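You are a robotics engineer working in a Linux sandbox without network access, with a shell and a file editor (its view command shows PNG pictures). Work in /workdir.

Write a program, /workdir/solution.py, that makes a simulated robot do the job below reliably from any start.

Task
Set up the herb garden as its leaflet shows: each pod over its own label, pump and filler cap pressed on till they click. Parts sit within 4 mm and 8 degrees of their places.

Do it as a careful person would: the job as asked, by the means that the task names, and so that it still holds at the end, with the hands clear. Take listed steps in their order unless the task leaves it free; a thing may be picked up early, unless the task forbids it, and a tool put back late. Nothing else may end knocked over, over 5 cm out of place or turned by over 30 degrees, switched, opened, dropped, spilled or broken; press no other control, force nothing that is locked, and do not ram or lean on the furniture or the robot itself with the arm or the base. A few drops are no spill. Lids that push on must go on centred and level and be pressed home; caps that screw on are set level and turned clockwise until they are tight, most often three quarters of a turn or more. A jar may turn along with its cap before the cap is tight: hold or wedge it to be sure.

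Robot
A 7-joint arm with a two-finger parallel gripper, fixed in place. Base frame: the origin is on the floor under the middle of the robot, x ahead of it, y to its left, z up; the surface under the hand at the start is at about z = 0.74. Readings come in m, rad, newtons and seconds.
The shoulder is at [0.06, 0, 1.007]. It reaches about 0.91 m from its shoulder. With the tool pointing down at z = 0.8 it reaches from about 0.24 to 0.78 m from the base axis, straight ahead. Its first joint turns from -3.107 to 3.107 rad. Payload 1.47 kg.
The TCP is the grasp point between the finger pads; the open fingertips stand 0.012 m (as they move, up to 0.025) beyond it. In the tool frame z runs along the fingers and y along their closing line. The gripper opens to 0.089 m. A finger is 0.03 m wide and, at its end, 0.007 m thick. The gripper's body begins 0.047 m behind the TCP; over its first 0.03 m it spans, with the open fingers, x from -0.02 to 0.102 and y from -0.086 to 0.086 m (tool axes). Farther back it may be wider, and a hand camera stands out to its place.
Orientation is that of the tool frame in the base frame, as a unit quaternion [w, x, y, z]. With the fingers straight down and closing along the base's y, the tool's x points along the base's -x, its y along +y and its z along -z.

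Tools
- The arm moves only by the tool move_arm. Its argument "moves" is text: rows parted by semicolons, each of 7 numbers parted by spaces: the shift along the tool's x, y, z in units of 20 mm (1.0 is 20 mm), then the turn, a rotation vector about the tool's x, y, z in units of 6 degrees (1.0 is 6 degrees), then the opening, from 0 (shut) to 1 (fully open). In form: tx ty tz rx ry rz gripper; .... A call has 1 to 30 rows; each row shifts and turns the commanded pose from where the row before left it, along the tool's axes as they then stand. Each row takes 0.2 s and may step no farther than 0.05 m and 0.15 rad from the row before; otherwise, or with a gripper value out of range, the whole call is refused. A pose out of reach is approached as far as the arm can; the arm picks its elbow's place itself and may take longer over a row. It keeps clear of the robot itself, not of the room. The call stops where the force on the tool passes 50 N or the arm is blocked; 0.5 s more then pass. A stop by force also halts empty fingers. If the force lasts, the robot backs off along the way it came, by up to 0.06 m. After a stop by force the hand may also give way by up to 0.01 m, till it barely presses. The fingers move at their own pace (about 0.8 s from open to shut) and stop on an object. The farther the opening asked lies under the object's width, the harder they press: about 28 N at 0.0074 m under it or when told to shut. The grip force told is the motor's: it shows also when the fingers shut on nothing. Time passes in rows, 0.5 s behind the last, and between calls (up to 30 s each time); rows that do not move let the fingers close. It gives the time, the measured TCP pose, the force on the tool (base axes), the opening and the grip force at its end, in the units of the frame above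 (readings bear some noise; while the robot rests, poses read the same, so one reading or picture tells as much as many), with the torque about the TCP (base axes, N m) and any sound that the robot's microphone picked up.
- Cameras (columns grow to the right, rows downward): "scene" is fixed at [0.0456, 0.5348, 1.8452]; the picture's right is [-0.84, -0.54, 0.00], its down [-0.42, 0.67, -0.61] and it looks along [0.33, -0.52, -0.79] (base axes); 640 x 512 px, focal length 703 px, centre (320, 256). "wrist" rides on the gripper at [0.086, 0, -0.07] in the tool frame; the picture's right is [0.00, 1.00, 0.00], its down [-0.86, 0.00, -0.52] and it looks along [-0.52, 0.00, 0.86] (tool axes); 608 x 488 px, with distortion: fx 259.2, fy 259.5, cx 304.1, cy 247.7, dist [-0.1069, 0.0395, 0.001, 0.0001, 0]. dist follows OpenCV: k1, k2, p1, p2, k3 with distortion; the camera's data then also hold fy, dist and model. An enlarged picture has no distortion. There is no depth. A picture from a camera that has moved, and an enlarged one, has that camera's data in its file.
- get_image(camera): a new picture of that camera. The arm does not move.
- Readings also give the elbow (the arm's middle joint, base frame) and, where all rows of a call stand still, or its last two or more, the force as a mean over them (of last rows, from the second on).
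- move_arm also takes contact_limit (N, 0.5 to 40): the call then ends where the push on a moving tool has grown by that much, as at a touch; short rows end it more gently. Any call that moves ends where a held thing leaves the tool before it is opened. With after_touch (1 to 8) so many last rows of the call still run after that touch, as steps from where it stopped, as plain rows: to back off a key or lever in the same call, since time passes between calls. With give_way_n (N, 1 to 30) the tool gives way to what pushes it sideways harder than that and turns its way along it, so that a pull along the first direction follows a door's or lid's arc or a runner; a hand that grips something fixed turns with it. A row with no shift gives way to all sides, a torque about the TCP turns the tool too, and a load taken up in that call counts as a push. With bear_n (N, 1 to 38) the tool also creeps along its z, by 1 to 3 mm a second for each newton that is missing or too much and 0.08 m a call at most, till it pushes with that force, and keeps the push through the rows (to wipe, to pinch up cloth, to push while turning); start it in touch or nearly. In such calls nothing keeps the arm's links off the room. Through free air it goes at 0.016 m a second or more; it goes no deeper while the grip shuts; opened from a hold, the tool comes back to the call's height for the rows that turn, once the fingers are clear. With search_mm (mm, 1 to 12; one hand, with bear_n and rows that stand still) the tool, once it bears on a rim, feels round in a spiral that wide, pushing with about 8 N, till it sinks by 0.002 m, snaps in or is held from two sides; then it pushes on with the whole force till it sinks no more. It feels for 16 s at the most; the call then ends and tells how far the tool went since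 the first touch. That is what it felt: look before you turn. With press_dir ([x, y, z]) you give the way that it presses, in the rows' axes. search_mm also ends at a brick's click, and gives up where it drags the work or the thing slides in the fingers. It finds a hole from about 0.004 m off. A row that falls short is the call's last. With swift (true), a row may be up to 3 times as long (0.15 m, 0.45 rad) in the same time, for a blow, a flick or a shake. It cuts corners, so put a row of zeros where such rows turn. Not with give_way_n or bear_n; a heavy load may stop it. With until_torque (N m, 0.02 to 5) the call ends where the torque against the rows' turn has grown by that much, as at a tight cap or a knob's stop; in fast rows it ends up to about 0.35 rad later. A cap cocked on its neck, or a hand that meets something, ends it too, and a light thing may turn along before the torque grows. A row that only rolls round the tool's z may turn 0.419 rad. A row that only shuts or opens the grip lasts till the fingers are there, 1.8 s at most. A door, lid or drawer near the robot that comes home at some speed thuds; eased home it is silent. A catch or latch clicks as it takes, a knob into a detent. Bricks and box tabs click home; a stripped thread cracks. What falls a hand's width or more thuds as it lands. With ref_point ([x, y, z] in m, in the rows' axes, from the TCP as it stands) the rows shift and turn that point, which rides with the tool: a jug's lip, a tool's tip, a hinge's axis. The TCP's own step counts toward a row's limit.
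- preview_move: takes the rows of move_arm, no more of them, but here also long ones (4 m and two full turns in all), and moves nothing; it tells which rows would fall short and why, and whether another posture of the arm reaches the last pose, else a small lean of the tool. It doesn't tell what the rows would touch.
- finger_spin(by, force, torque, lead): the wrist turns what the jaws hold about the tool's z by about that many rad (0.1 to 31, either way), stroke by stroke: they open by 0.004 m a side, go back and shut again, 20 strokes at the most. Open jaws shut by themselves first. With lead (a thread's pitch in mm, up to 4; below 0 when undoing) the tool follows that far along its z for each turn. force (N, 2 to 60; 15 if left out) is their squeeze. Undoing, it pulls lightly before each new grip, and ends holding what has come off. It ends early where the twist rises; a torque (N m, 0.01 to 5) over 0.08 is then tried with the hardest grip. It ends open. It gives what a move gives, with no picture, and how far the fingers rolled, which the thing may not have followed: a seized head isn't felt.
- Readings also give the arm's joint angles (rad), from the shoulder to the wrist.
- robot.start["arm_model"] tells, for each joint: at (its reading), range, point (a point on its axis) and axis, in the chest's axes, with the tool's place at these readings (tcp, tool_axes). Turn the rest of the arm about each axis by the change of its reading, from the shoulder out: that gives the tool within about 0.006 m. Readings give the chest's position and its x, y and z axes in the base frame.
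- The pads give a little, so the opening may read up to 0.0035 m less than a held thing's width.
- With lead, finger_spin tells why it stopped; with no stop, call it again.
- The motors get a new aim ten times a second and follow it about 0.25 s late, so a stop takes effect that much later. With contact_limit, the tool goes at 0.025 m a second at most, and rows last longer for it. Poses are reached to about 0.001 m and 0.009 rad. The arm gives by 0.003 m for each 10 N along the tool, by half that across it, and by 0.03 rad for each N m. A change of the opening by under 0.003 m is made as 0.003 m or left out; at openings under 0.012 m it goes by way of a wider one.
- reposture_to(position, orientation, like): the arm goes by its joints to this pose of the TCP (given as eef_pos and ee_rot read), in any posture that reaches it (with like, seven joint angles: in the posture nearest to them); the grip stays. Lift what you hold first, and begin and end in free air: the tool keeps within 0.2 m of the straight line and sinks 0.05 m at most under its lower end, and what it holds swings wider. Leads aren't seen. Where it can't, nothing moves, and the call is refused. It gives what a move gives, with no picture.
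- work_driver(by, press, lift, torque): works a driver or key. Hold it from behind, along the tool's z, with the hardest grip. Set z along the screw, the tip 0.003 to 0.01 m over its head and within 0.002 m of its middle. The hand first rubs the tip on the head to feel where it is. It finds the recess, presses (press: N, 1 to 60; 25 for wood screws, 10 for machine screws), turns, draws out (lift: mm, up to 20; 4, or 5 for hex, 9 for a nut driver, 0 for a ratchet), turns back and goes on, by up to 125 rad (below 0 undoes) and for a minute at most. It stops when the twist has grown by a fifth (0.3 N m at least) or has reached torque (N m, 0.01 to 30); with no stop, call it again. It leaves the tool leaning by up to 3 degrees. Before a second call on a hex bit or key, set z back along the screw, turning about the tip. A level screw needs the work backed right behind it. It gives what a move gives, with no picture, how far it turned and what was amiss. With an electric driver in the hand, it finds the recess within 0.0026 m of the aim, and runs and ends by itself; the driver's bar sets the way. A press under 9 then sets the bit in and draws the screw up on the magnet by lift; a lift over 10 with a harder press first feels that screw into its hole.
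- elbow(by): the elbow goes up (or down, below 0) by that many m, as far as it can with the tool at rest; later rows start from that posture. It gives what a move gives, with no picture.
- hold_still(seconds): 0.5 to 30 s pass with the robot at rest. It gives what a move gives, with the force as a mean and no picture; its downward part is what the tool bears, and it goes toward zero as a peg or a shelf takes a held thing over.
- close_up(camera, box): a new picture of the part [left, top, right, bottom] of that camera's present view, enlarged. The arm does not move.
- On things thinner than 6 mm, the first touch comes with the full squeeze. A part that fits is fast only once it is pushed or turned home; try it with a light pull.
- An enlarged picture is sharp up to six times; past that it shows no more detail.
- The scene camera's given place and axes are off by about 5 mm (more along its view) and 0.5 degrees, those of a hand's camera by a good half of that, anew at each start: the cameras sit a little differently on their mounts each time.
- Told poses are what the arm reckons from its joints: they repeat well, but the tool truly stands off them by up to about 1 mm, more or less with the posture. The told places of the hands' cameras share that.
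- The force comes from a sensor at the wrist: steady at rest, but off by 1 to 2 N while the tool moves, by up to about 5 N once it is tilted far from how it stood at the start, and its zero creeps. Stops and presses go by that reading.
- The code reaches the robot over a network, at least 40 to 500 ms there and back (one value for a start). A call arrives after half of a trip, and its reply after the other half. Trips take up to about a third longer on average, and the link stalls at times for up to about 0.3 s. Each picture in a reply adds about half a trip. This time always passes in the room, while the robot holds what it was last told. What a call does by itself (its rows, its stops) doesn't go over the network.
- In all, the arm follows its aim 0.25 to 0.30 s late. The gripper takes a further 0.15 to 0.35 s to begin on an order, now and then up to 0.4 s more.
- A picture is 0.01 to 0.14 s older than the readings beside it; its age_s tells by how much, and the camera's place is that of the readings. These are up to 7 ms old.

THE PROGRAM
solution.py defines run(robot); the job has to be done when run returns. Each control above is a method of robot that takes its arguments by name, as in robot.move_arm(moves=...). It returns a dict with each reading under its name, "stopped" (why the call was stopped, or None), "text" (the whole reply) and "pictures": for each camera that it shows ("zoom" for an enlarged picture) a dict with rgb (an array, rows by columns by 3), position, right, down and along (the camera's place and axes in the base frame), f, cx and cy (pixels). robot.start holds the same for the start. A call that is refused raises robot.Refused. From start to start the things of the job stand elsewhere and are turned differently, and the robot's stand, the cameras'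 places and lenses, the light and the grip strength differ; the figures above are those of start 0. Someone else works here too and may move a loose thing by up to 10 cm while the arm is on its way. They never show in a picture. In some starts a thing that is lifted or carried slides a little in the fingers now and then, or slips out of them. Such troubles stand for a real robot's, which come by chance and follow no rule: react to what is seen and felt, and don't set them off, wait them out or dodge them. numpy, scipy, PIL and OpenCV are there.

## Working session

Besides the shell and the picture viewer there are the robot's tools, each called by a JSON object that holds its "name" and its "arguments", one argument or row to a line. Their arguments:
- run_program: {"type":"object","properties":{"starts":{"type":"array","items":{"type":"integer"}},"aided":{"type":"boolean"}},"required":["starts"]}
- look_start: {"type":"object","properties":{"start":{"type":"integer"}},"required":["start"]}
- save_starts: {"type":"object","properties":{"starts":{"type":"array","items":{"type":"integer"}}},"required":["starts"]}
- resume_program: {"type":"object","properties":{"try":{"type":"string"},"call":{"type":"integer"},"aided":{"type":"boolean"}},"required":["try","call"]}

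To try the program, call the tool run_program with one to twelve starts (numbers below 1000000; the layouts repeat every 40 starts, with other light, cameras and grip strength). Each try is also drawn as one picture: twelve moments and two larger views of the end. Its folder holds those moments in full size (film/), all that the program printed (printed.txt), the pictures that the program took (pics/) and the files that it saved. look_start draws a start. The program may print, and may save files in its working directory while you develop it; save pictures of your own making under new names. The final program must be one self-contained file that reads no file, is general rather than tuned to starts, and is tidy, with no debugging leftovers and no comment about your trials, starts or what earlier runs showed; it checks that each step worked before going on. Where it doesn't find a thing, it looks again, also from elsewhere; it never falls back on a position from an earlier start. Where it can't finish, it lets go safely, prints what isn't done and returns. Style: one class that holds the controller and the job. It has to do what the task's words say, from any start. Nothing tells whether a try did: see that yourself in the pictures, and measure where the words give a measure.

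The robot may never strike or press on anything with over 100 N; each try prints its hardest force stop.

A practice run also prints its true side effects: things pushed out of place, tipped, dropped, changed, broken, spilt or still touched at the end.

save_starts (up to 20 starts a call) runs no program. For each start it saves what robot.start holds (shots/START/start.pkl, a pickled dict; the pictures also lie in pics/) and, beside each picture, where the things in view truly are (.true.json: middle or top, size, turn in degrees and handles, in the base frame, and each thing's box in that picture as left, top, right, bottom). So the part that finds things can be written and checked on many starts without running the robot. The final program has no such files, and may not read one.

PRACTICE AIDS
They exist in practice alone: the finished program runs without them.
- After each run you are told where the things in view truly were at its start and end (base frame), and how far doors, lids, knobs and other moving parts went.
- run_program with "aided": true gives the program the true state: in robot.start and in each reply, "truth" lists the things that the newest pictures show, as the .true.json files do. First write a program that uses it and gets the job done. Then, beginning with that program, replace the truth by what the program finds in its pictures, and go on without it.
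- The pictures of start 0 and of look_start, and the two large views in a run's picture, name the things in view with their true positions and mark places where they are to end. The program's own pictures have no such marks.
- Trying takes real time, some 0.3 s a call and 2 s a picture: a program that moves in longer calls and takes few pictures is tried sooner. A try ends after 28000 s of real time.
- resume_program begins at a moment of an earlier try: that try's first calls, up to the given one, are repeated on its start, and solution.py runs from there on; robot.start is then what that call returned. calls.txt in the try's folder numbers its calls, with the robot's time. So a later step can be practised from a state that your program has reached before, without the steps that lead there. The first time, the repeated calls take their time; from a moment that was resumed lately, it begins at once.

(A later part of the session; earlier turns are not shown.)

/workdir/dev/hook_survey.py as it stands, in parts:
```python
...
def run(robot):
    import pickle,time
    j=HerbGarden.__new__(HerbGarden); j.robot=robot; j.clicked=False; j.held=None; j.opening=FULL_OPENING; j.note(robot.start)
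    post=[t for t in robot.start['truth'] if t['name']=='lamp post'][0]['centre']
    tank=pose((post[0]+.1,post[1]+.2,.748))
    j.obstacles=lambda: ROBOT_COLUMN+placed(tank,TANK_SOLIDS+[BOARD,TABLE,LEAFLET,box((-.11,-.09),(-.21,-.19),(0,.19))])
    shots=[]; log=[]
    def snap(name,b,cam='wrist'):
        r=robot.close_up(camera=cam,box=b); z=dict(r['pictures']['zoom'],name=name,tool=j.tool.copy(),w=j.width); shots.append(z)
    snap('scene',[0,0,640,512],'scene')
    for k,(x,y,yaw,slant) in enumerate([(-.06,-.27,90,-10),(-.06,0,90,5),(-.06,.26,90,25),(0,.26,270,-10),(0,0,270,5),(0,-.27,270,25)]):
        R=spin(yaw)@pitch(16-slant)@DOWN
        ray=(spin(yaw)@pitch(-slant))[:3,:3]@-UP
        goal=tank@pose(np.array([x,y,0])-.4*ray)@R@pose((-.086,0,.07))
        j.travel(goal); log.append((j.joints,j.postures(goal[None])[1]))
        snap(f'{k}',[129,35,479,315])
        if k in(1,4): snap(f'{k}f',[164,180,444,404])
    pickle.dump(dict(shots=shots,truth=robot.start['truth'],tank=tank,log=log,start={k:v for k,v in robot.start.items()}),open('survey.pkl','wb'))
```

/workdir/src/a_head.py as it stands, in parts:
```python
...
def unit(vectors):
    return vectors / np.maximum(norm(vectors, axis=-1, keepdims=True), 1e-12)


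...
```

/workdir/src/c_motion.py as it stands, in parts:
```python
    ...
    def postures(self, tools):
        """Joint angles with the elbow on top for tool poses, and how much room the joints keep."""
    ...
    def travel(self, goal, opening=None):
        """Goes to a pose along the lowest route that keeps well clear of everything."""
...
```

View /tmp/m.png

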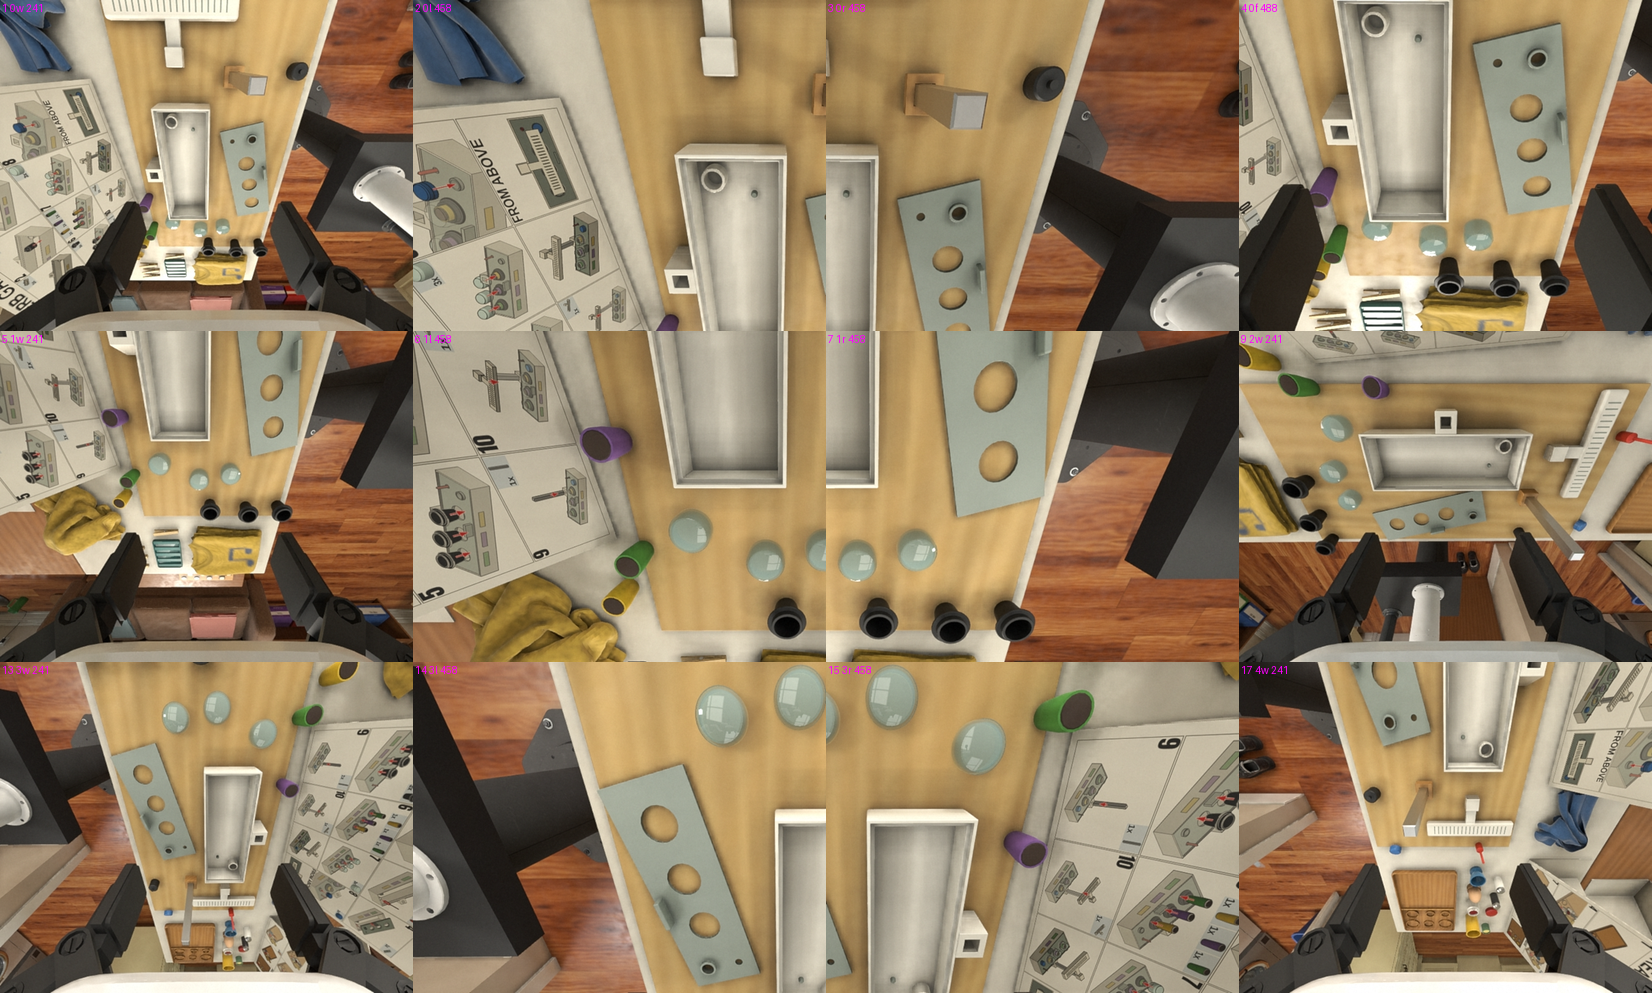

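```bash
cd /workdir; python3 - <<'EOF'
s=open('dev/hook_survey.py').read()
s=s.replace("        j.travel(goal); log","        while j.postures(goal[None])[1][0]<.1: goal[:2,3]+=.02*unit(np.array([.42,0])-goal[:2,3])\n        j.travel(goal); log")
open('dev/hook_survey.py','w').write(s)
EOF
(cat src/a_head.py; echo; echo; echo "class HerbGarden:"; cat src/c_motion.py dev/hook_survey.py) > solution.py
```

```text
(no output)
```

{"name": "run_program", "arguments": {
  "starts": [0,1,2,3,4,5,6,7,8,9],
  "aided": true
}}

```text
start 0: the program ran to its end; ended at 24 s after 16 calls; force stops 0; side effects: none; picture: runs/010_start0/film.png
truly, at the start (base frame, m): level float middle [0.334, -0.463, 0.787], turned -95.0 degrees; planter deck middle [0.283, -0.22, 0.761], turned -90.0 degrees; grow basket middle [0.282, 0.079, 0.773], turned 87.0 degrees; basil pod middle [0.688, 0.063, 0.767], turned -116.0 degrees; sprouting dome middle [0.339, -0.006, 0.764], turned 19.0 degrees; grow basket middle [0.407, 0.129, 0.773], turned -1.0 degrees; sage pod middle [0.507, 0.112, 0.775], turned 5.0 degrees; sprouting dome middle [0.599, -0.152, 0.761], turned -101.0 degrees; grow basket middle [0.46, 0.032, 0.773], turned 168.0 degrees; dill pod middle [0.425, -0.032, 0.775], turned 153.0 degrees; sprouting dome middle [0.603, 0.051, 0.761], turned 62.0 degrees; lamp post middle [0.358, -0.42, 0.843], turned -90.0 degrees; grow lamp middle [0.476, -0.5, 0.762], turned -87.0 degrees; water pump middle [0.268, -0.42, 0.766], turned -90.0 degrees; filler cap middle [0.294, -0.564, 0.756], turned 55.0 degrees; garden kit board middle [0.398, -0.22, 0.756], turned -90.0 degrees
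truly, at the end (base frame, m): level float middle [0.334, -0.463, 0.787], turned -95.0 degrees; planter deck middle [0.283, -0.22, 0.761], turned -90.0 degrees; grow basket middle [0.282, 0.079, 0.773], turned 87.0 degrees; basil pod middle [0.688, 0.063, 0.767], turned -116.0 degrees; sprouting dome middle [0.339, -0.006, 0.764], turned 19.0 degrees; grow basket middle [0.407, 0.129, 0.773], turned -1.0 degrees; sage pod middle [0.507, 0.112, 0.775], turned 5.0 degrees; sprouting dome middle [0.599, -0.152, 0.761], turned -101.0 degrees; grow basket middle [0.46, 0.032, 0.773], turned 168.0 degrees; dill pod middle [0.425, -0.032, 0.775], turned 153.0 degrees; sprouting dome middle [0.603, 0.051, 0.761], turned 62.0 degrees; lamp post middle [0.358, -0.42, 0.843], turned -90.0 degrees; grow lamp middle [0.476, -0.5, 0.762], turned -87.0 degrees; water pump middle [0.268, -0.42, 0.766], turned -90.0 degrees; filler cap middle [0.294, -0.564, 0.756], turned 55.0 degrees; planter tank middle [0.475, -0.22, 0.778], turned -90.0 degrees

start 1: the program ran to its end; ended at 25 s after 16 calls; force stops 0; side effects: none; picture: runs/010_start1/film.png
truly, at the start (base frame, m): level float middle [0.366, -0.516, 0.787], turned 25.0 degrees; planter deck middle [0.317, -0.154, 0.761], turned 89.0 degrees; grow basket middle [0.214, 0.165, 0.773], turned -71.0 degrees; basil pod middle [0.528, 0.098, 0.775], turned -90.0 degrees; sprouting dome middle [0.213, 0.016, 0.764], turned 155.0 degrees; grow basket middle [0.632, 0.188, 0.761], turned 78.0 degrees; sage pod middle [0.439, 0.017, 0.775], turned 40.0 degrees; sprouting dome middle [0.34, 0.045, 0.764], turned -77.0 degrees; grow basket middle [0.47, 0.13, 0.773], turned -90.0 degrees; dill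 pod middle [0.577, 0.022, 0.775], turned -79.0 degrees; sprouting dome middle [0.35, 0.138, 0.764], turned 95.0 degrees; lamp post middle [0.358, -0.37, 0.843], turned -90.0 degrees; grow lamp middle [0.511, -0.479, 0.762], turned -48.0 degrees; water pump middle [0.228, -0.361, 0.766], turned 24.0 degrees; filler cap middle [0.297, -0.398, 0.756], turned -136.0 degrees; planter tank middle [0.475, -0.17, 0.778], turned -90.0 degrees
truly, at the end (base frame, m): level float middle [0.366, -0.516, 0.787], turned 25.0 degrees; planter deck middle [0.317, -0.154, 0.761], turned 89.0 degrees; grow basket middle [0.214, 0.165, 0.773], turned -71.0 degrees; basil pod middle [0.528, 0.098, 0.775], turned -90.0 degrees; sprouting dome middle [0.213, 0.016, 0.764], turned 155.0 degrees; grow basket middle [0.632, 0.188, 0.761], turned 78.0 degrees; sage pod middle [0.439, 0.017, 0.775], turned 40.0 degrees; sprouting dome middle [0.34, 0.045, 0.764], turned -77.0 degrees; grow basket middle [0.47, 0.13, 0.773], turned -90.0 degrees; dill pod middle [0.577, 0.022, 0.775], turned -79.0 degrees; sprouting dome middle [0.35, 0.138, 0.764], turned 95.0 degrees; lamp post middle [0.358, -0.37, 0.843], turned -90.0 degrees; grow lamp middle [0.511, -0.479, 0.762], turned -48.0 degrees; water pump middle [0.228, -0.361, 0.766], turned 24.0 degrees; filler cap middle [0.297, -0.398, 0.756], turned -136.0 degrees; planter tank middle [0.475, -0.17, 0.778], turned -90.0 degrees

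start 2: the program ran to its end; ended at 32 s after 17 calls; force stops 0; side effects: none; picture: runs/010_start2/film.png
truly, at the start (base frame, m): level float middle [0.649, -0.431, 0.787], turned 141.0 degrees; planter deck middle [0.443, -0.028, 0.761], turned -76.0 degrees; grow basket middle [0.367, 0.261, 0.773], turned -57.0 degrees; basil pod middle [0.732, 0.167, 0.775], turned 76.0 degrees; sprouting dome middle [0.577, 0.179, 0.764], turned -55.0 degrees; grow basket middle [0.453, 0.264, 0.773], turned -114.0 degrees; sage pod middle [0.729, 0.043, 0.775], turned 90.0 degrees; sprouting dome middle [0.503, 0.165, 0.764], turned -90.0 degrees; grow basket middle [0.55, 0.256, 0.773], turned 12.0 degrees; dill pod middle [0.768, 0.225, 0.767], turned -172.0 degrees; sprouting dome middle [0.666, 0.14, 0.764], turned -132.0 degrees; lamp post middle [0.508, -0.27, 0.843], turned -90.0 degrees; grow lamp middle [0.618, -0.339, 0.762], turned 0.0 degrees; water pump middle [0.388, -0.28, 0.766], turned 51.0 degrees; filler cap middle [0.412, -0.446, 0.754], turned -69.0 degrees; garden kit board middle [0.548, -0.07, 0.756], turned -90.0 degrees
truly, at the end (base frame, m): level float middle [0.649, -0.431, 0.787], turned 141.0 degrees; planter deck middle [0.443, -0.028, 0.761], turned -76.0 degrees; grow basket middle [0.367, 0.261, 0.773], turned -57.0 degrees; basil pod middle [0.732, 0.167, 0.775], turned 76.0 degrees; sprouting dome middle [0.577, 0.179, 0.764], turned -55.0 degrees; grow basket middle [0.453, 0.264, 0.773], turned -114.0 degrees; sage pod middle [0.729, 0.043, 0.775], turned 90.0 degrees; sprouting dome middle [0.503, 0.165, 0.764], turned -90.0 degrees; grow basket middle [0.55, 0.256, 0.773], turned 12.0 degrees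; dill pod middle [0.768, 0.225, 0.767], turned -172.0 degrees; sprouting dome middle [0.666, 0.14, 0.764], turned -132.0 degrees; lamp post middle [0.508, -0.27, 0.843], turned -90.0 degrees; grow lamp middle [0.618, -0.339, 0.762], turned 0.0 degrees; water pump middle [0.388, -0.28, 0.766], turned 51.0 degrees; filler cap middle [0.412, -0.446, 0.754], turned -69.0 degrees; planter tank middle [0.625, -0.07, 0.778], turned -90.0 degrees

start 3: the program ran to its end; ended at 24 s after 16 calls; force stops 0; side effects: none; picture: runs/010_start3/film.png
truly, at the start (base frame, m): level float middle [0.405, -0.641, 0.749], turned -179.0 degrees; planter deck middle [0.383, -0.22, 0.761], turned -90.0 degrees; grow basket middle [0.513, -0.009, 0.773], turned 130.0 degrees; basil pod middle [0.674, 0.113, 0.775], turned -173.0 degrees; sprouting dome middle [0.323, 0.015, 0.764], turned 145.0 degrees; grow basket middle [0.364, 0.1, 0.773], turned 46.0 degrees; sage pod middle [0.725, 0.06, 0.754], turned 89.0 degrees; sprouting dome middle [0.416, 0.005, 0.764], turned 124.0 degrees; grow basket middle [0.53, 0.078, 0.773], turned -117.0 degrees; dill pod middle [0.719, -0.181, 0.766], turned -72.0 degrees; sprouting dome middle [0.615, 0.028, 0.764], turned -5.0 degrees; lamp post middle [0.458, -0.42, 0.843], turned -90.0 degrees; grow lamp middle [0.568, -0.489, 0.762], turned 0.0 degrees; water pump middle [0.367, -0.44, 0.766], turned 22.0 degrees; filler cap middle [0.332, -0.503, 0.756], turned -78.0 degrees; garden kit board middle [0.498, -0.22, 0.756], turned -90.0 degrees
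truly, at the end (base frame, m): level float middle [0.405, -0.641, 0.749], turned -179.0 degrees; planter deck middle [0.383, -0.22, 0.761], turned -90.0 degrees; grow basket middle [0.513, -0.009, 0.773], turned 130.0 degrees; basil pod middle [0.674, 0.113, 0.775], turned -173.0 degrees; sprouting dome middle [0.323, 0.015, 0.764], turned 145.0 degrees; grow basket middle [0.364, 0.1, 0.773], turned 46.0 degrees; sage pod middle [0.725, 0.06, 0.754], turned 89.0 degrees; sprouting dome middle [0.416, 0.005, 0.764], turned 124.0 degrees; grow basket middle [0.53, 0.078, 0.773], turned -117.0 degrees; dill pod middle [0.719, -0.181, 0.766], turned -72.0 degrees; sprouting dome middle [0.615, 0.028, 0.764], turned -5.0 degrees; lamp post middle [0.458, -0.42, 0.843], turned -90.0 degrees; grow lamp middle [0.568, -0.489, 0.762], turned 0.0 degrees; water pump middle [0.367, -0.44, 0.766], turned 22.0 degrees; filler cap middle [0.332, -0.503, 0.756], turned -78.0 degrees; planter tank middle [0.575, -0.22, 0.778], turned -90.0 degrees

start 4: the program ran to its end; ended at 25 s after 16 calls; force stops 0; side effects: none; picture: runs/010_start4/film.png
truly, at the start (base frame, m): level float middle [0.316, -0.519, 0.787], turned 30.0 degrees; planter deck middle [0.383, -0.17, 0.761], turned -90.0 degrees; grow basket middle [0.314, 0.147, 0.773], turned -115.0 degrees; basil pod middle [0.684, 0.011, 0.775], turned -127.0 degrees; sprouting dome middle [0.368, 0.065, 0.764], turned -90.0 degrees; grow basket middle [0.452, 0.164, 0.773], turned -90.0 degrees; sage pod middle [0.457, 0.006, 0.775], turned -99.0 degrees; sprouting dome middle [0.453, 0.065, 0.764], turned -90.0 degrees; grow basket middle [0.538, 0.15, 0.773], turned -90.0 degrees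; dill pod middle [0.724, 0.161, 0.754], turned -93.0 degrees; sprouting dome middle [0.58, 0.038, 0.764], turned -9.0 degrees; lamp post middle [0.458, -0.37, 0.843], turned -90.0 degrees; grow lamp middle [0.568, -0.439, 0.762], turned 0.0 degrees; water pump middle [0.312, -0.352, 0.766], turned -58.0 degrees; filler cap middle [0.437, -0.537, 0.756], turned 160.0 degrees; garden kit board middle [0.498, -0.17, 0.756], turned -90.0 degrees
truly, at the end (base frame, m): level float middle [0.316, -0.519, 0.787], turned 30.0 degrees; planter deck middle [0.383, -0.17, 0.761], turned -90.0 degrees; grow basket middle [0.314, 0.147, 0.773], turned -115.0 degrees; basil pod middle [0.684, 0.011, 0.775], turned -127.0 degrees; sprouting dome middle [0.368, 0.065, 0.764], turned -90.0 degrees; grow basket middle [0.452, 0.164, 0.773], turned -90.0 degrees; sage pod middle [0.457, 0.006, 0.775], turned -99.0 degrees; sprouting dome middle [0.453, 0.065, 0.764], turned -90.0 degrees; grow basket middle [0.538, 0.15, 0.773], turned -90.0 degrees; dill pod middle [0.724, 0.161, 0.754], turned -93.0 degrees; sprouting dome middle [0.58, 0.038, 0.764], turned -9.0 degrees; lamp post middle [0.458, -0.37, 0.843], turned -90.0 degrees; grow lamp middle [0.568, -0.439, 0.762], turned 0.0 degrees; water pump middle [0.312, -0.352, 0.766], turned -58.0 degrees; filler cap middle [0.437, -0.537, 0.756], turned 160.0 degrees; planter tank middle [0.575, -0.17, 0.778], turned -90.0 degrees

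start 5: the program ran to its end; ended at 27 s after 16 calls; force stops 0; side effects: none; picture: runs/010_start5/film.png
truly, at the start (base frame, m): level float middle [0.277, -0.362, 0.787], turned -128.0 degrees; planter deck middle [0.333, -0.12, 0.761], turned -90.0 degrees; grow basket middle [0.564, 0.098, 0.773], turned 178.0 degrees; basil pod middle [0.672, 0.058, 0.764], turned 72.0 degrees; sprouting dome middle [0.331, 0.074, 0.764], turned 83.0 degrees; grow basket middle [0.282, 0.189, 0.773], turned 69.0 degrees; sage pod middle [0.665, -0.139, 0.756], turned 92.0 degrees; sprouting dome middle [0.403, 0.218, 0.764], turned -127.0 degrees; grow basket middle [0.677, 0.133, 0.761], turned 85.0 degrees; dill pod middle [0.592, 0.229, 0.775], turned 87.0 degrees; sprouting dome middle [0.488, 0.115, 0.764], turned -90.0 degrees; lamp post middle [0.408, -0.32, 0.843], turned -90.0 degrees; grow lamp middle [0.56, -0.404, 0.762], turned -172.0 degrees; water pump middle [0.27, -0.304, 0.766], turned 15.0 degrees; filler cap middle [0.354, -0.4, 0.756], turned 33.0 degrees; planter tank middle [0.525, -0.12, 0.778], turned -90.0 degrees
truly, at the end (base frame, m): level float middle [0.277, -0.362, 0.787], turned -128.0 degrees; planter deck middle [0.333, -0.12, 0.761], turned -90.0 degrees; grow basket middle [0.564, 0.098, 0.773], turned 178.0 degrees; basil pod middle [0.672, 0.058, 0.764], turned 72.0 degrees; sprouting dome middle [0.331, 0.074, 0.764], turned 83.0 degrees; grow basket middle [0.282, 0.189, 0.773], turned 69.0 degrees; sage pod middle [0.665, -0.139, 0.756], turned 92.0 degrees; sprouting dome middle [0.403, 0.218, 0.764], turned -127.0 degrees; grow basket middle [0.677, 0.133, 0.761], turned 85.0 degrees;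 dill pod middle [0.592, 0.229, 0.775], turned 87.0 degrees; sprouting dome middle [0.488, 0.115, 0.764], turned -90.0 degrees; lamp post middle [0.408, -0.32, 0.843], turned -90.0 degrees; grow lamp middle [0.56, -0.404, 0.762], turned -172.0 degrees; water pump middle [0.27, -0.304, 0.766], turned 15.0 degrees; filler cap middle [0.354, -0.4, 0.756], turned 33.0 degrees; planter tank middle [0.525, -0.12, 0.778], turned -90.0 degrees

start 6: the program ran to its end; ended at 30 s after 17 calls; force stops 0; side effects: none; picture: runs/010_start6/film.png
truly, at the start (base frame, m): level float middle [0.465, -0.554, 0.787], turned -131.0 degrees; planter deck middle [0.383, -0.22, 0.761], turned -90.0 degrees; grow basket middle [0.377, 0.11, 0.773], turned -68.0 degrees; basil pod middle [0.469, 0.081, 0.775], turned 98.0 degrees; sprouting dome middle [0.321, 0.025, 0.764], turned 169.0 degrees; grow basket middle [0.63, 0.136, 0.773], turned -101.0 degrees; sage pod middle [0.665, 0.067, 0.775], turned -111.0 degrees; sprouting dome middle [0.699, -0.082, 0.761], turned 169.0 degrees; grow basket middle [0.538, 0.1, 0.773], turned -90.0 degrees; dill pod middle [0.675, -0.194, 0.775], turned 180.0 degrees; sprouting dome middle [0.493, -0.012, 0.764], turned 115.0 degrees; lamp post middle [0.458, -0.42, 0.843], turned -90.0 degrees; grow lamp middle [0.609, -0.528, 0.762], turned -4.0 degrees; water pump middle [0.521, -0.409, 0.766], turned 59.0 degrees; filler cap middle [0.412, -0.455, 0.756], turned -46.0 degrees; folded yellow t-shirt middle [0.454, 0.29, 0.771], turned -89.0 degrees
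truly, at the end (base frame, m): level float middle [0.465, -0.554, 0.787], turned -131.0 degrees; planter deck middle [0.383, -0.22, 0.761], turned -90.0 degrees; grow basket middle [0.377, 0.11, 0.773], turned -68.0 degrees; basil pod middle [0.469, 0.081, 0.775], turned 98.0 degrees; sprouting dome middle [0.321, 0.025, 0.764], turned 169.0 degrees; grow basket middle [0.63, 0.136, 0.773], turned -101.0 degrees; sage pod middle [0.665, 0.067, 0.775], turned -111.0 degrees; sprouting dome middle [0.699, -0.082, 0.761], turned 169.0 degrees; grow basket middle [0.538, 0.1, 0.773], turned -90.0 degrees; dill pod middle [0.675, -0.194, 0.775], turned 180.0 degrees; sprouting dome middle [0.493, -0.012, 0.764], turned 115.0 degrees; lamp post middle [0.458, -0.42, 0.843], turned -90.0 degrees; grow lamp middle [0.609, -0.528, 0.762], turned -4.0 degrees; water pump middle [0.521, -0.409, 0.766], turned 59.0 degrees; filler cap middle [0.412, -0.455, 0.756], turned -46.0 degrees; planter tank middle [0.575, -0.22, 0.778], turned -90.0 degrees

start 7: the program ran to its end; ended at 24 s after 16 calls; force stops 0; side effects: none; picture: runs/010_start7/film.png
truly, at the start (base frame, m): level float middle [0.332, -0.369, 0.787], turned 26.0 degrees; planter deck middle [0.333, -0.07, 0.761], turned -90.0 degrees; grow basket middle [0.274, 0.251, 0.773], turned -5.0 degrees; basil pod middle [0.679, 0.299, 0.754], turned 97.0 degrees; sprouting dome middle [0.321, 0.123, 0.764], turned -27.0 degrees; grow basket middle [0.387, 0.27, 0.773], turned -176.0 degrees; sage pod middle [0.69, 0.218, 0.754], turned -116.0 degrees; sprouting dome middle [0.455, 0.129, 0.764], turned -50.0 degrees; grow basket middle [0.488, 0.25, 0.773], turned -90.0 degrees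; dill pod middle [0.627, 0.183, 0.775], turned -179.0 degrees; sprouting dome middle [0.566, 0.202, 0.764], turned 102.0 degrees; lamp post middle [0.408, -0.27, 0.843], turned -90.0 degrees; grow lamp middle [0.489, -0.376, 0.762], turned -171.0 degrees; water pump middle [0.637, -0.166, 0.766], turned -66.0 degrees; filler cap middle [0.271, -0.372, 0.756], turned -92.0 degrees; planter tank middle [0.525, -0.07, 0.778], turned -90.0 degrees
truly, at the end (base frame, m): level float middle [0.332, -0.369, 0.787], turned 26.0 degrees; planter deck middle [0.333, -0.07, 0.761], turned -90.0 degrees; grow basket middle [0.274, 0.251, 0.773], turned -5.0 degrees; basil pod middle [0.679, 0.299, 0.754], turned 97.0 degrees; sprouting dome middle [0.321, 0.123, 0.764], turned -27.0 degrees; grow basket middle [0.387, 0.27, 0.773], turned -176.0 degrees; sage pod middle [0.69, 0.218, 0.754], turned -116.0 degrees; sprouting dome middle [0.455, 0.129, 0.764], turned -50.0 degrees; grow basket middle [0.488, 0.25, 0.773], turned -90.0 degrees; dill pod middle [0.627, 0.183, 0.775], turned -179.0 degrees; sprouting dome middle [0.566, 0.202, 0.764], turned 102.0 degrees; lamp post middle [0.408, -0.27, 0.843], turned -90.0 degrees; grow lamp middle [0.489, -0.376, 0.762], turned -171.0 degrees; water pump middle [0.637, -0.166, 0.766], turned -66.0 degrees; filler cap middle [0.271, -0.372, 0.756], turned -92.0 degrees; planter tank middle [0.525, -0.07, 0.778], turned -90.0 degrees

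start 8: the program ran to its end; ended at 26 s after 16 calls; force stops 0; side effects: none; picture: runs/010_start8/film.png
truly, at the start (base frame, m): level float middle [0.313, -0.454, 0.787], turned 64.0 degrees; planter deck middle [0.283, -0.22, 0.761], turned -90.0 degrees; grow basket middle [0.272, 0.119, 0.773], turned 127.0 degrees; basil pod middle [0.577, -0.017, 0.775], turned -127.0 degrees; sprouting dome middle [0.274, -0.003, 0.764], turned 12.0 degrees; grow basket middle [0.353, 0.1, 0.773], turned -90.0 degrees; sage pod middle [0.366, -0.254, 0.775], turned 166.0 degrees; sprouting dome middle [0.353, 0.015, 0.764], turned -90.0 degrees; grow basket middle [0.438, 0.1, 0.773], turned -90.0 degrees; dill pod middle [0.505, 0.076, 0.775], turned 92.0 degrees; sprouting dome middle [0.46, -0.018, 0.764], turned -6.0 degrees; lamp post middle [0.358, -0.42, 0.843], turned -90.0 degrees; grow lamp middle [0.495, -0.522, 0.762], turned -111.0 degrees; water pump middle [0.268, -0.42, 0.766], turned -90.0 degrees; filler cap middle [0.222, -0.583, 0.756], turned -26.0 degrees; garden kit board middle [0.398, -0.22, 0.756], turned -90.0 degrees
truly, at the end (base frame, m): level float middle [0.313, -0.454, 0.787], turned 64.0 degrees; planter deck middle [0.283, -0.22, 0.761], turned -90.0 degrees; grow basket middle [0.272, 0.119, 0.773], turned 127.0 degrees; basil pod middle [0.577, -0.017, 0.775], turned -127.0 degrees; sprouting dome middle [0.274, -0.003, 0.764], turned 12.0 degrees; grow basket middle [0.353, 0.1, 0.773], turned -90.0 degrees; sage pod middle [0.366, -0.254, 0.775], turned 166.0 degrees; sprouting dome middle [0.353, 0.015, 0.764], turned -90.0 degrees; grow basket middle [0.438, 0.1, 0.773], turned -90.0 degrees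; dill pod middle [0.505, 0.076, 0.775], turned 92.0 degrees; sprouting dome middle [0.46, -0.018, 0.764], turned -6.0 degrees; lamp post middle [0.358, -0.42, 0.843], turned -90.0 degrees; grow lamp middle [0.495, -0.522, 0.762], turned -111.0 degrees; water pump middle [0.268, -0.42, 0.766], turned -90.0 degrees; filler cap middle [0.222, -0.583, 0.756], turned -26.0 degrees; planter tank middle [0.475, -0.22, 0.778], turned -90.0 degrees

start 9: the program ran to its end; ended at 30 s after 16 calls; force stops 0; side effects: none; picture: runs/010_start9/film.png
truly, at the start (base frame, m): level float middle [0.367, -0.363, 0.787], turned -64.0 degrees; planter deck middle [0.383, -0.12, 0.761], turned -90.0 degrees; grow basket middle [0.351, 0.13, 0.773], turned -141.0 degrees; basil pod middle [0.703, 0.017, 0.767], turned -137.0 degrees; sprouting dome middle [0.582, 0.114, 0.764], turned 172.0 degrees; grow basket middle [0.441, 0.212, 0.773], turned -118.0 degrees; sage pod middle [0.713, -0.166, 0.759], turned -96.0 degrees; sprouting dome middle [0.451, 0.101, 0.764], turned 77.0 degrees; grow basket middle [0.538, 0.2, 0.773], turned -90.0 degrees; dill pod middle [0.6, 0.186, 0.775], turned 8.0 degrees; sprouting dome middle [0.673, 0.08, 0.764], turned -167.0 degrees; lamp post middle [0.458, -0.32, 0.843], turned -90.0 degrees; grow lamp middle [0.526, -0.413, 0.762], turned 173.0 degrees; water pump middle [0.368, -0.32, 0.766], turned -90.0 degrees; filler cap middle [0.337, -0.502, 0.753], turned 44.0 degrees; planter tank middle [0.575, -0.12, 0.778], turned -90.0 degrees
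truly, at the end (base frame, m): level float middle [0.367, -0.363, 0.787], turned -64.0 degrees; planter deck middle [0.383, -0.12, 0.761], turned -90.0 degrees; grow basket middle [0.351, 0.13, 0.773], turned -141.0 degrees; basil pod middle [0.703, 0.017, 0.767], turned -137.0 degrees; sprouting dome middle [0.582, 0.114, 0.764], turned 172.0 degrees; grow basket middle [0.441, 0.212, 0.773], turned -118.0 degrees; sage pod middle [0.713, -0.166, 0.759], turned -96.0 degrees; sprouting dome middle [0.451, 0.101, 0.764], turned 77.0 degrees; grow basket middle [0.538, 0.2, 0.773], turned -90.0 degrees; dill pod middle [0.6, 0.186, 0.775], turned 8.0 degrees; sprouting dome middle [0.673, 0.08, 0.764], turned -167.0 degrees; lamp post middle [0.458, -0.32, 0.843], turned -90.0 degrees; grow lamp middle [0.526, -0.413, 0.762], turned 173.0 degrees; water pump middle [0.368, -0.32, 0.766], turned -90.0 degrees; filler cap middle [0.337, -0.502, 0.753], turned 44.0 degrees; planter tank middle [0.575, -0.12, 0.778], turned -90.0 degrees
```

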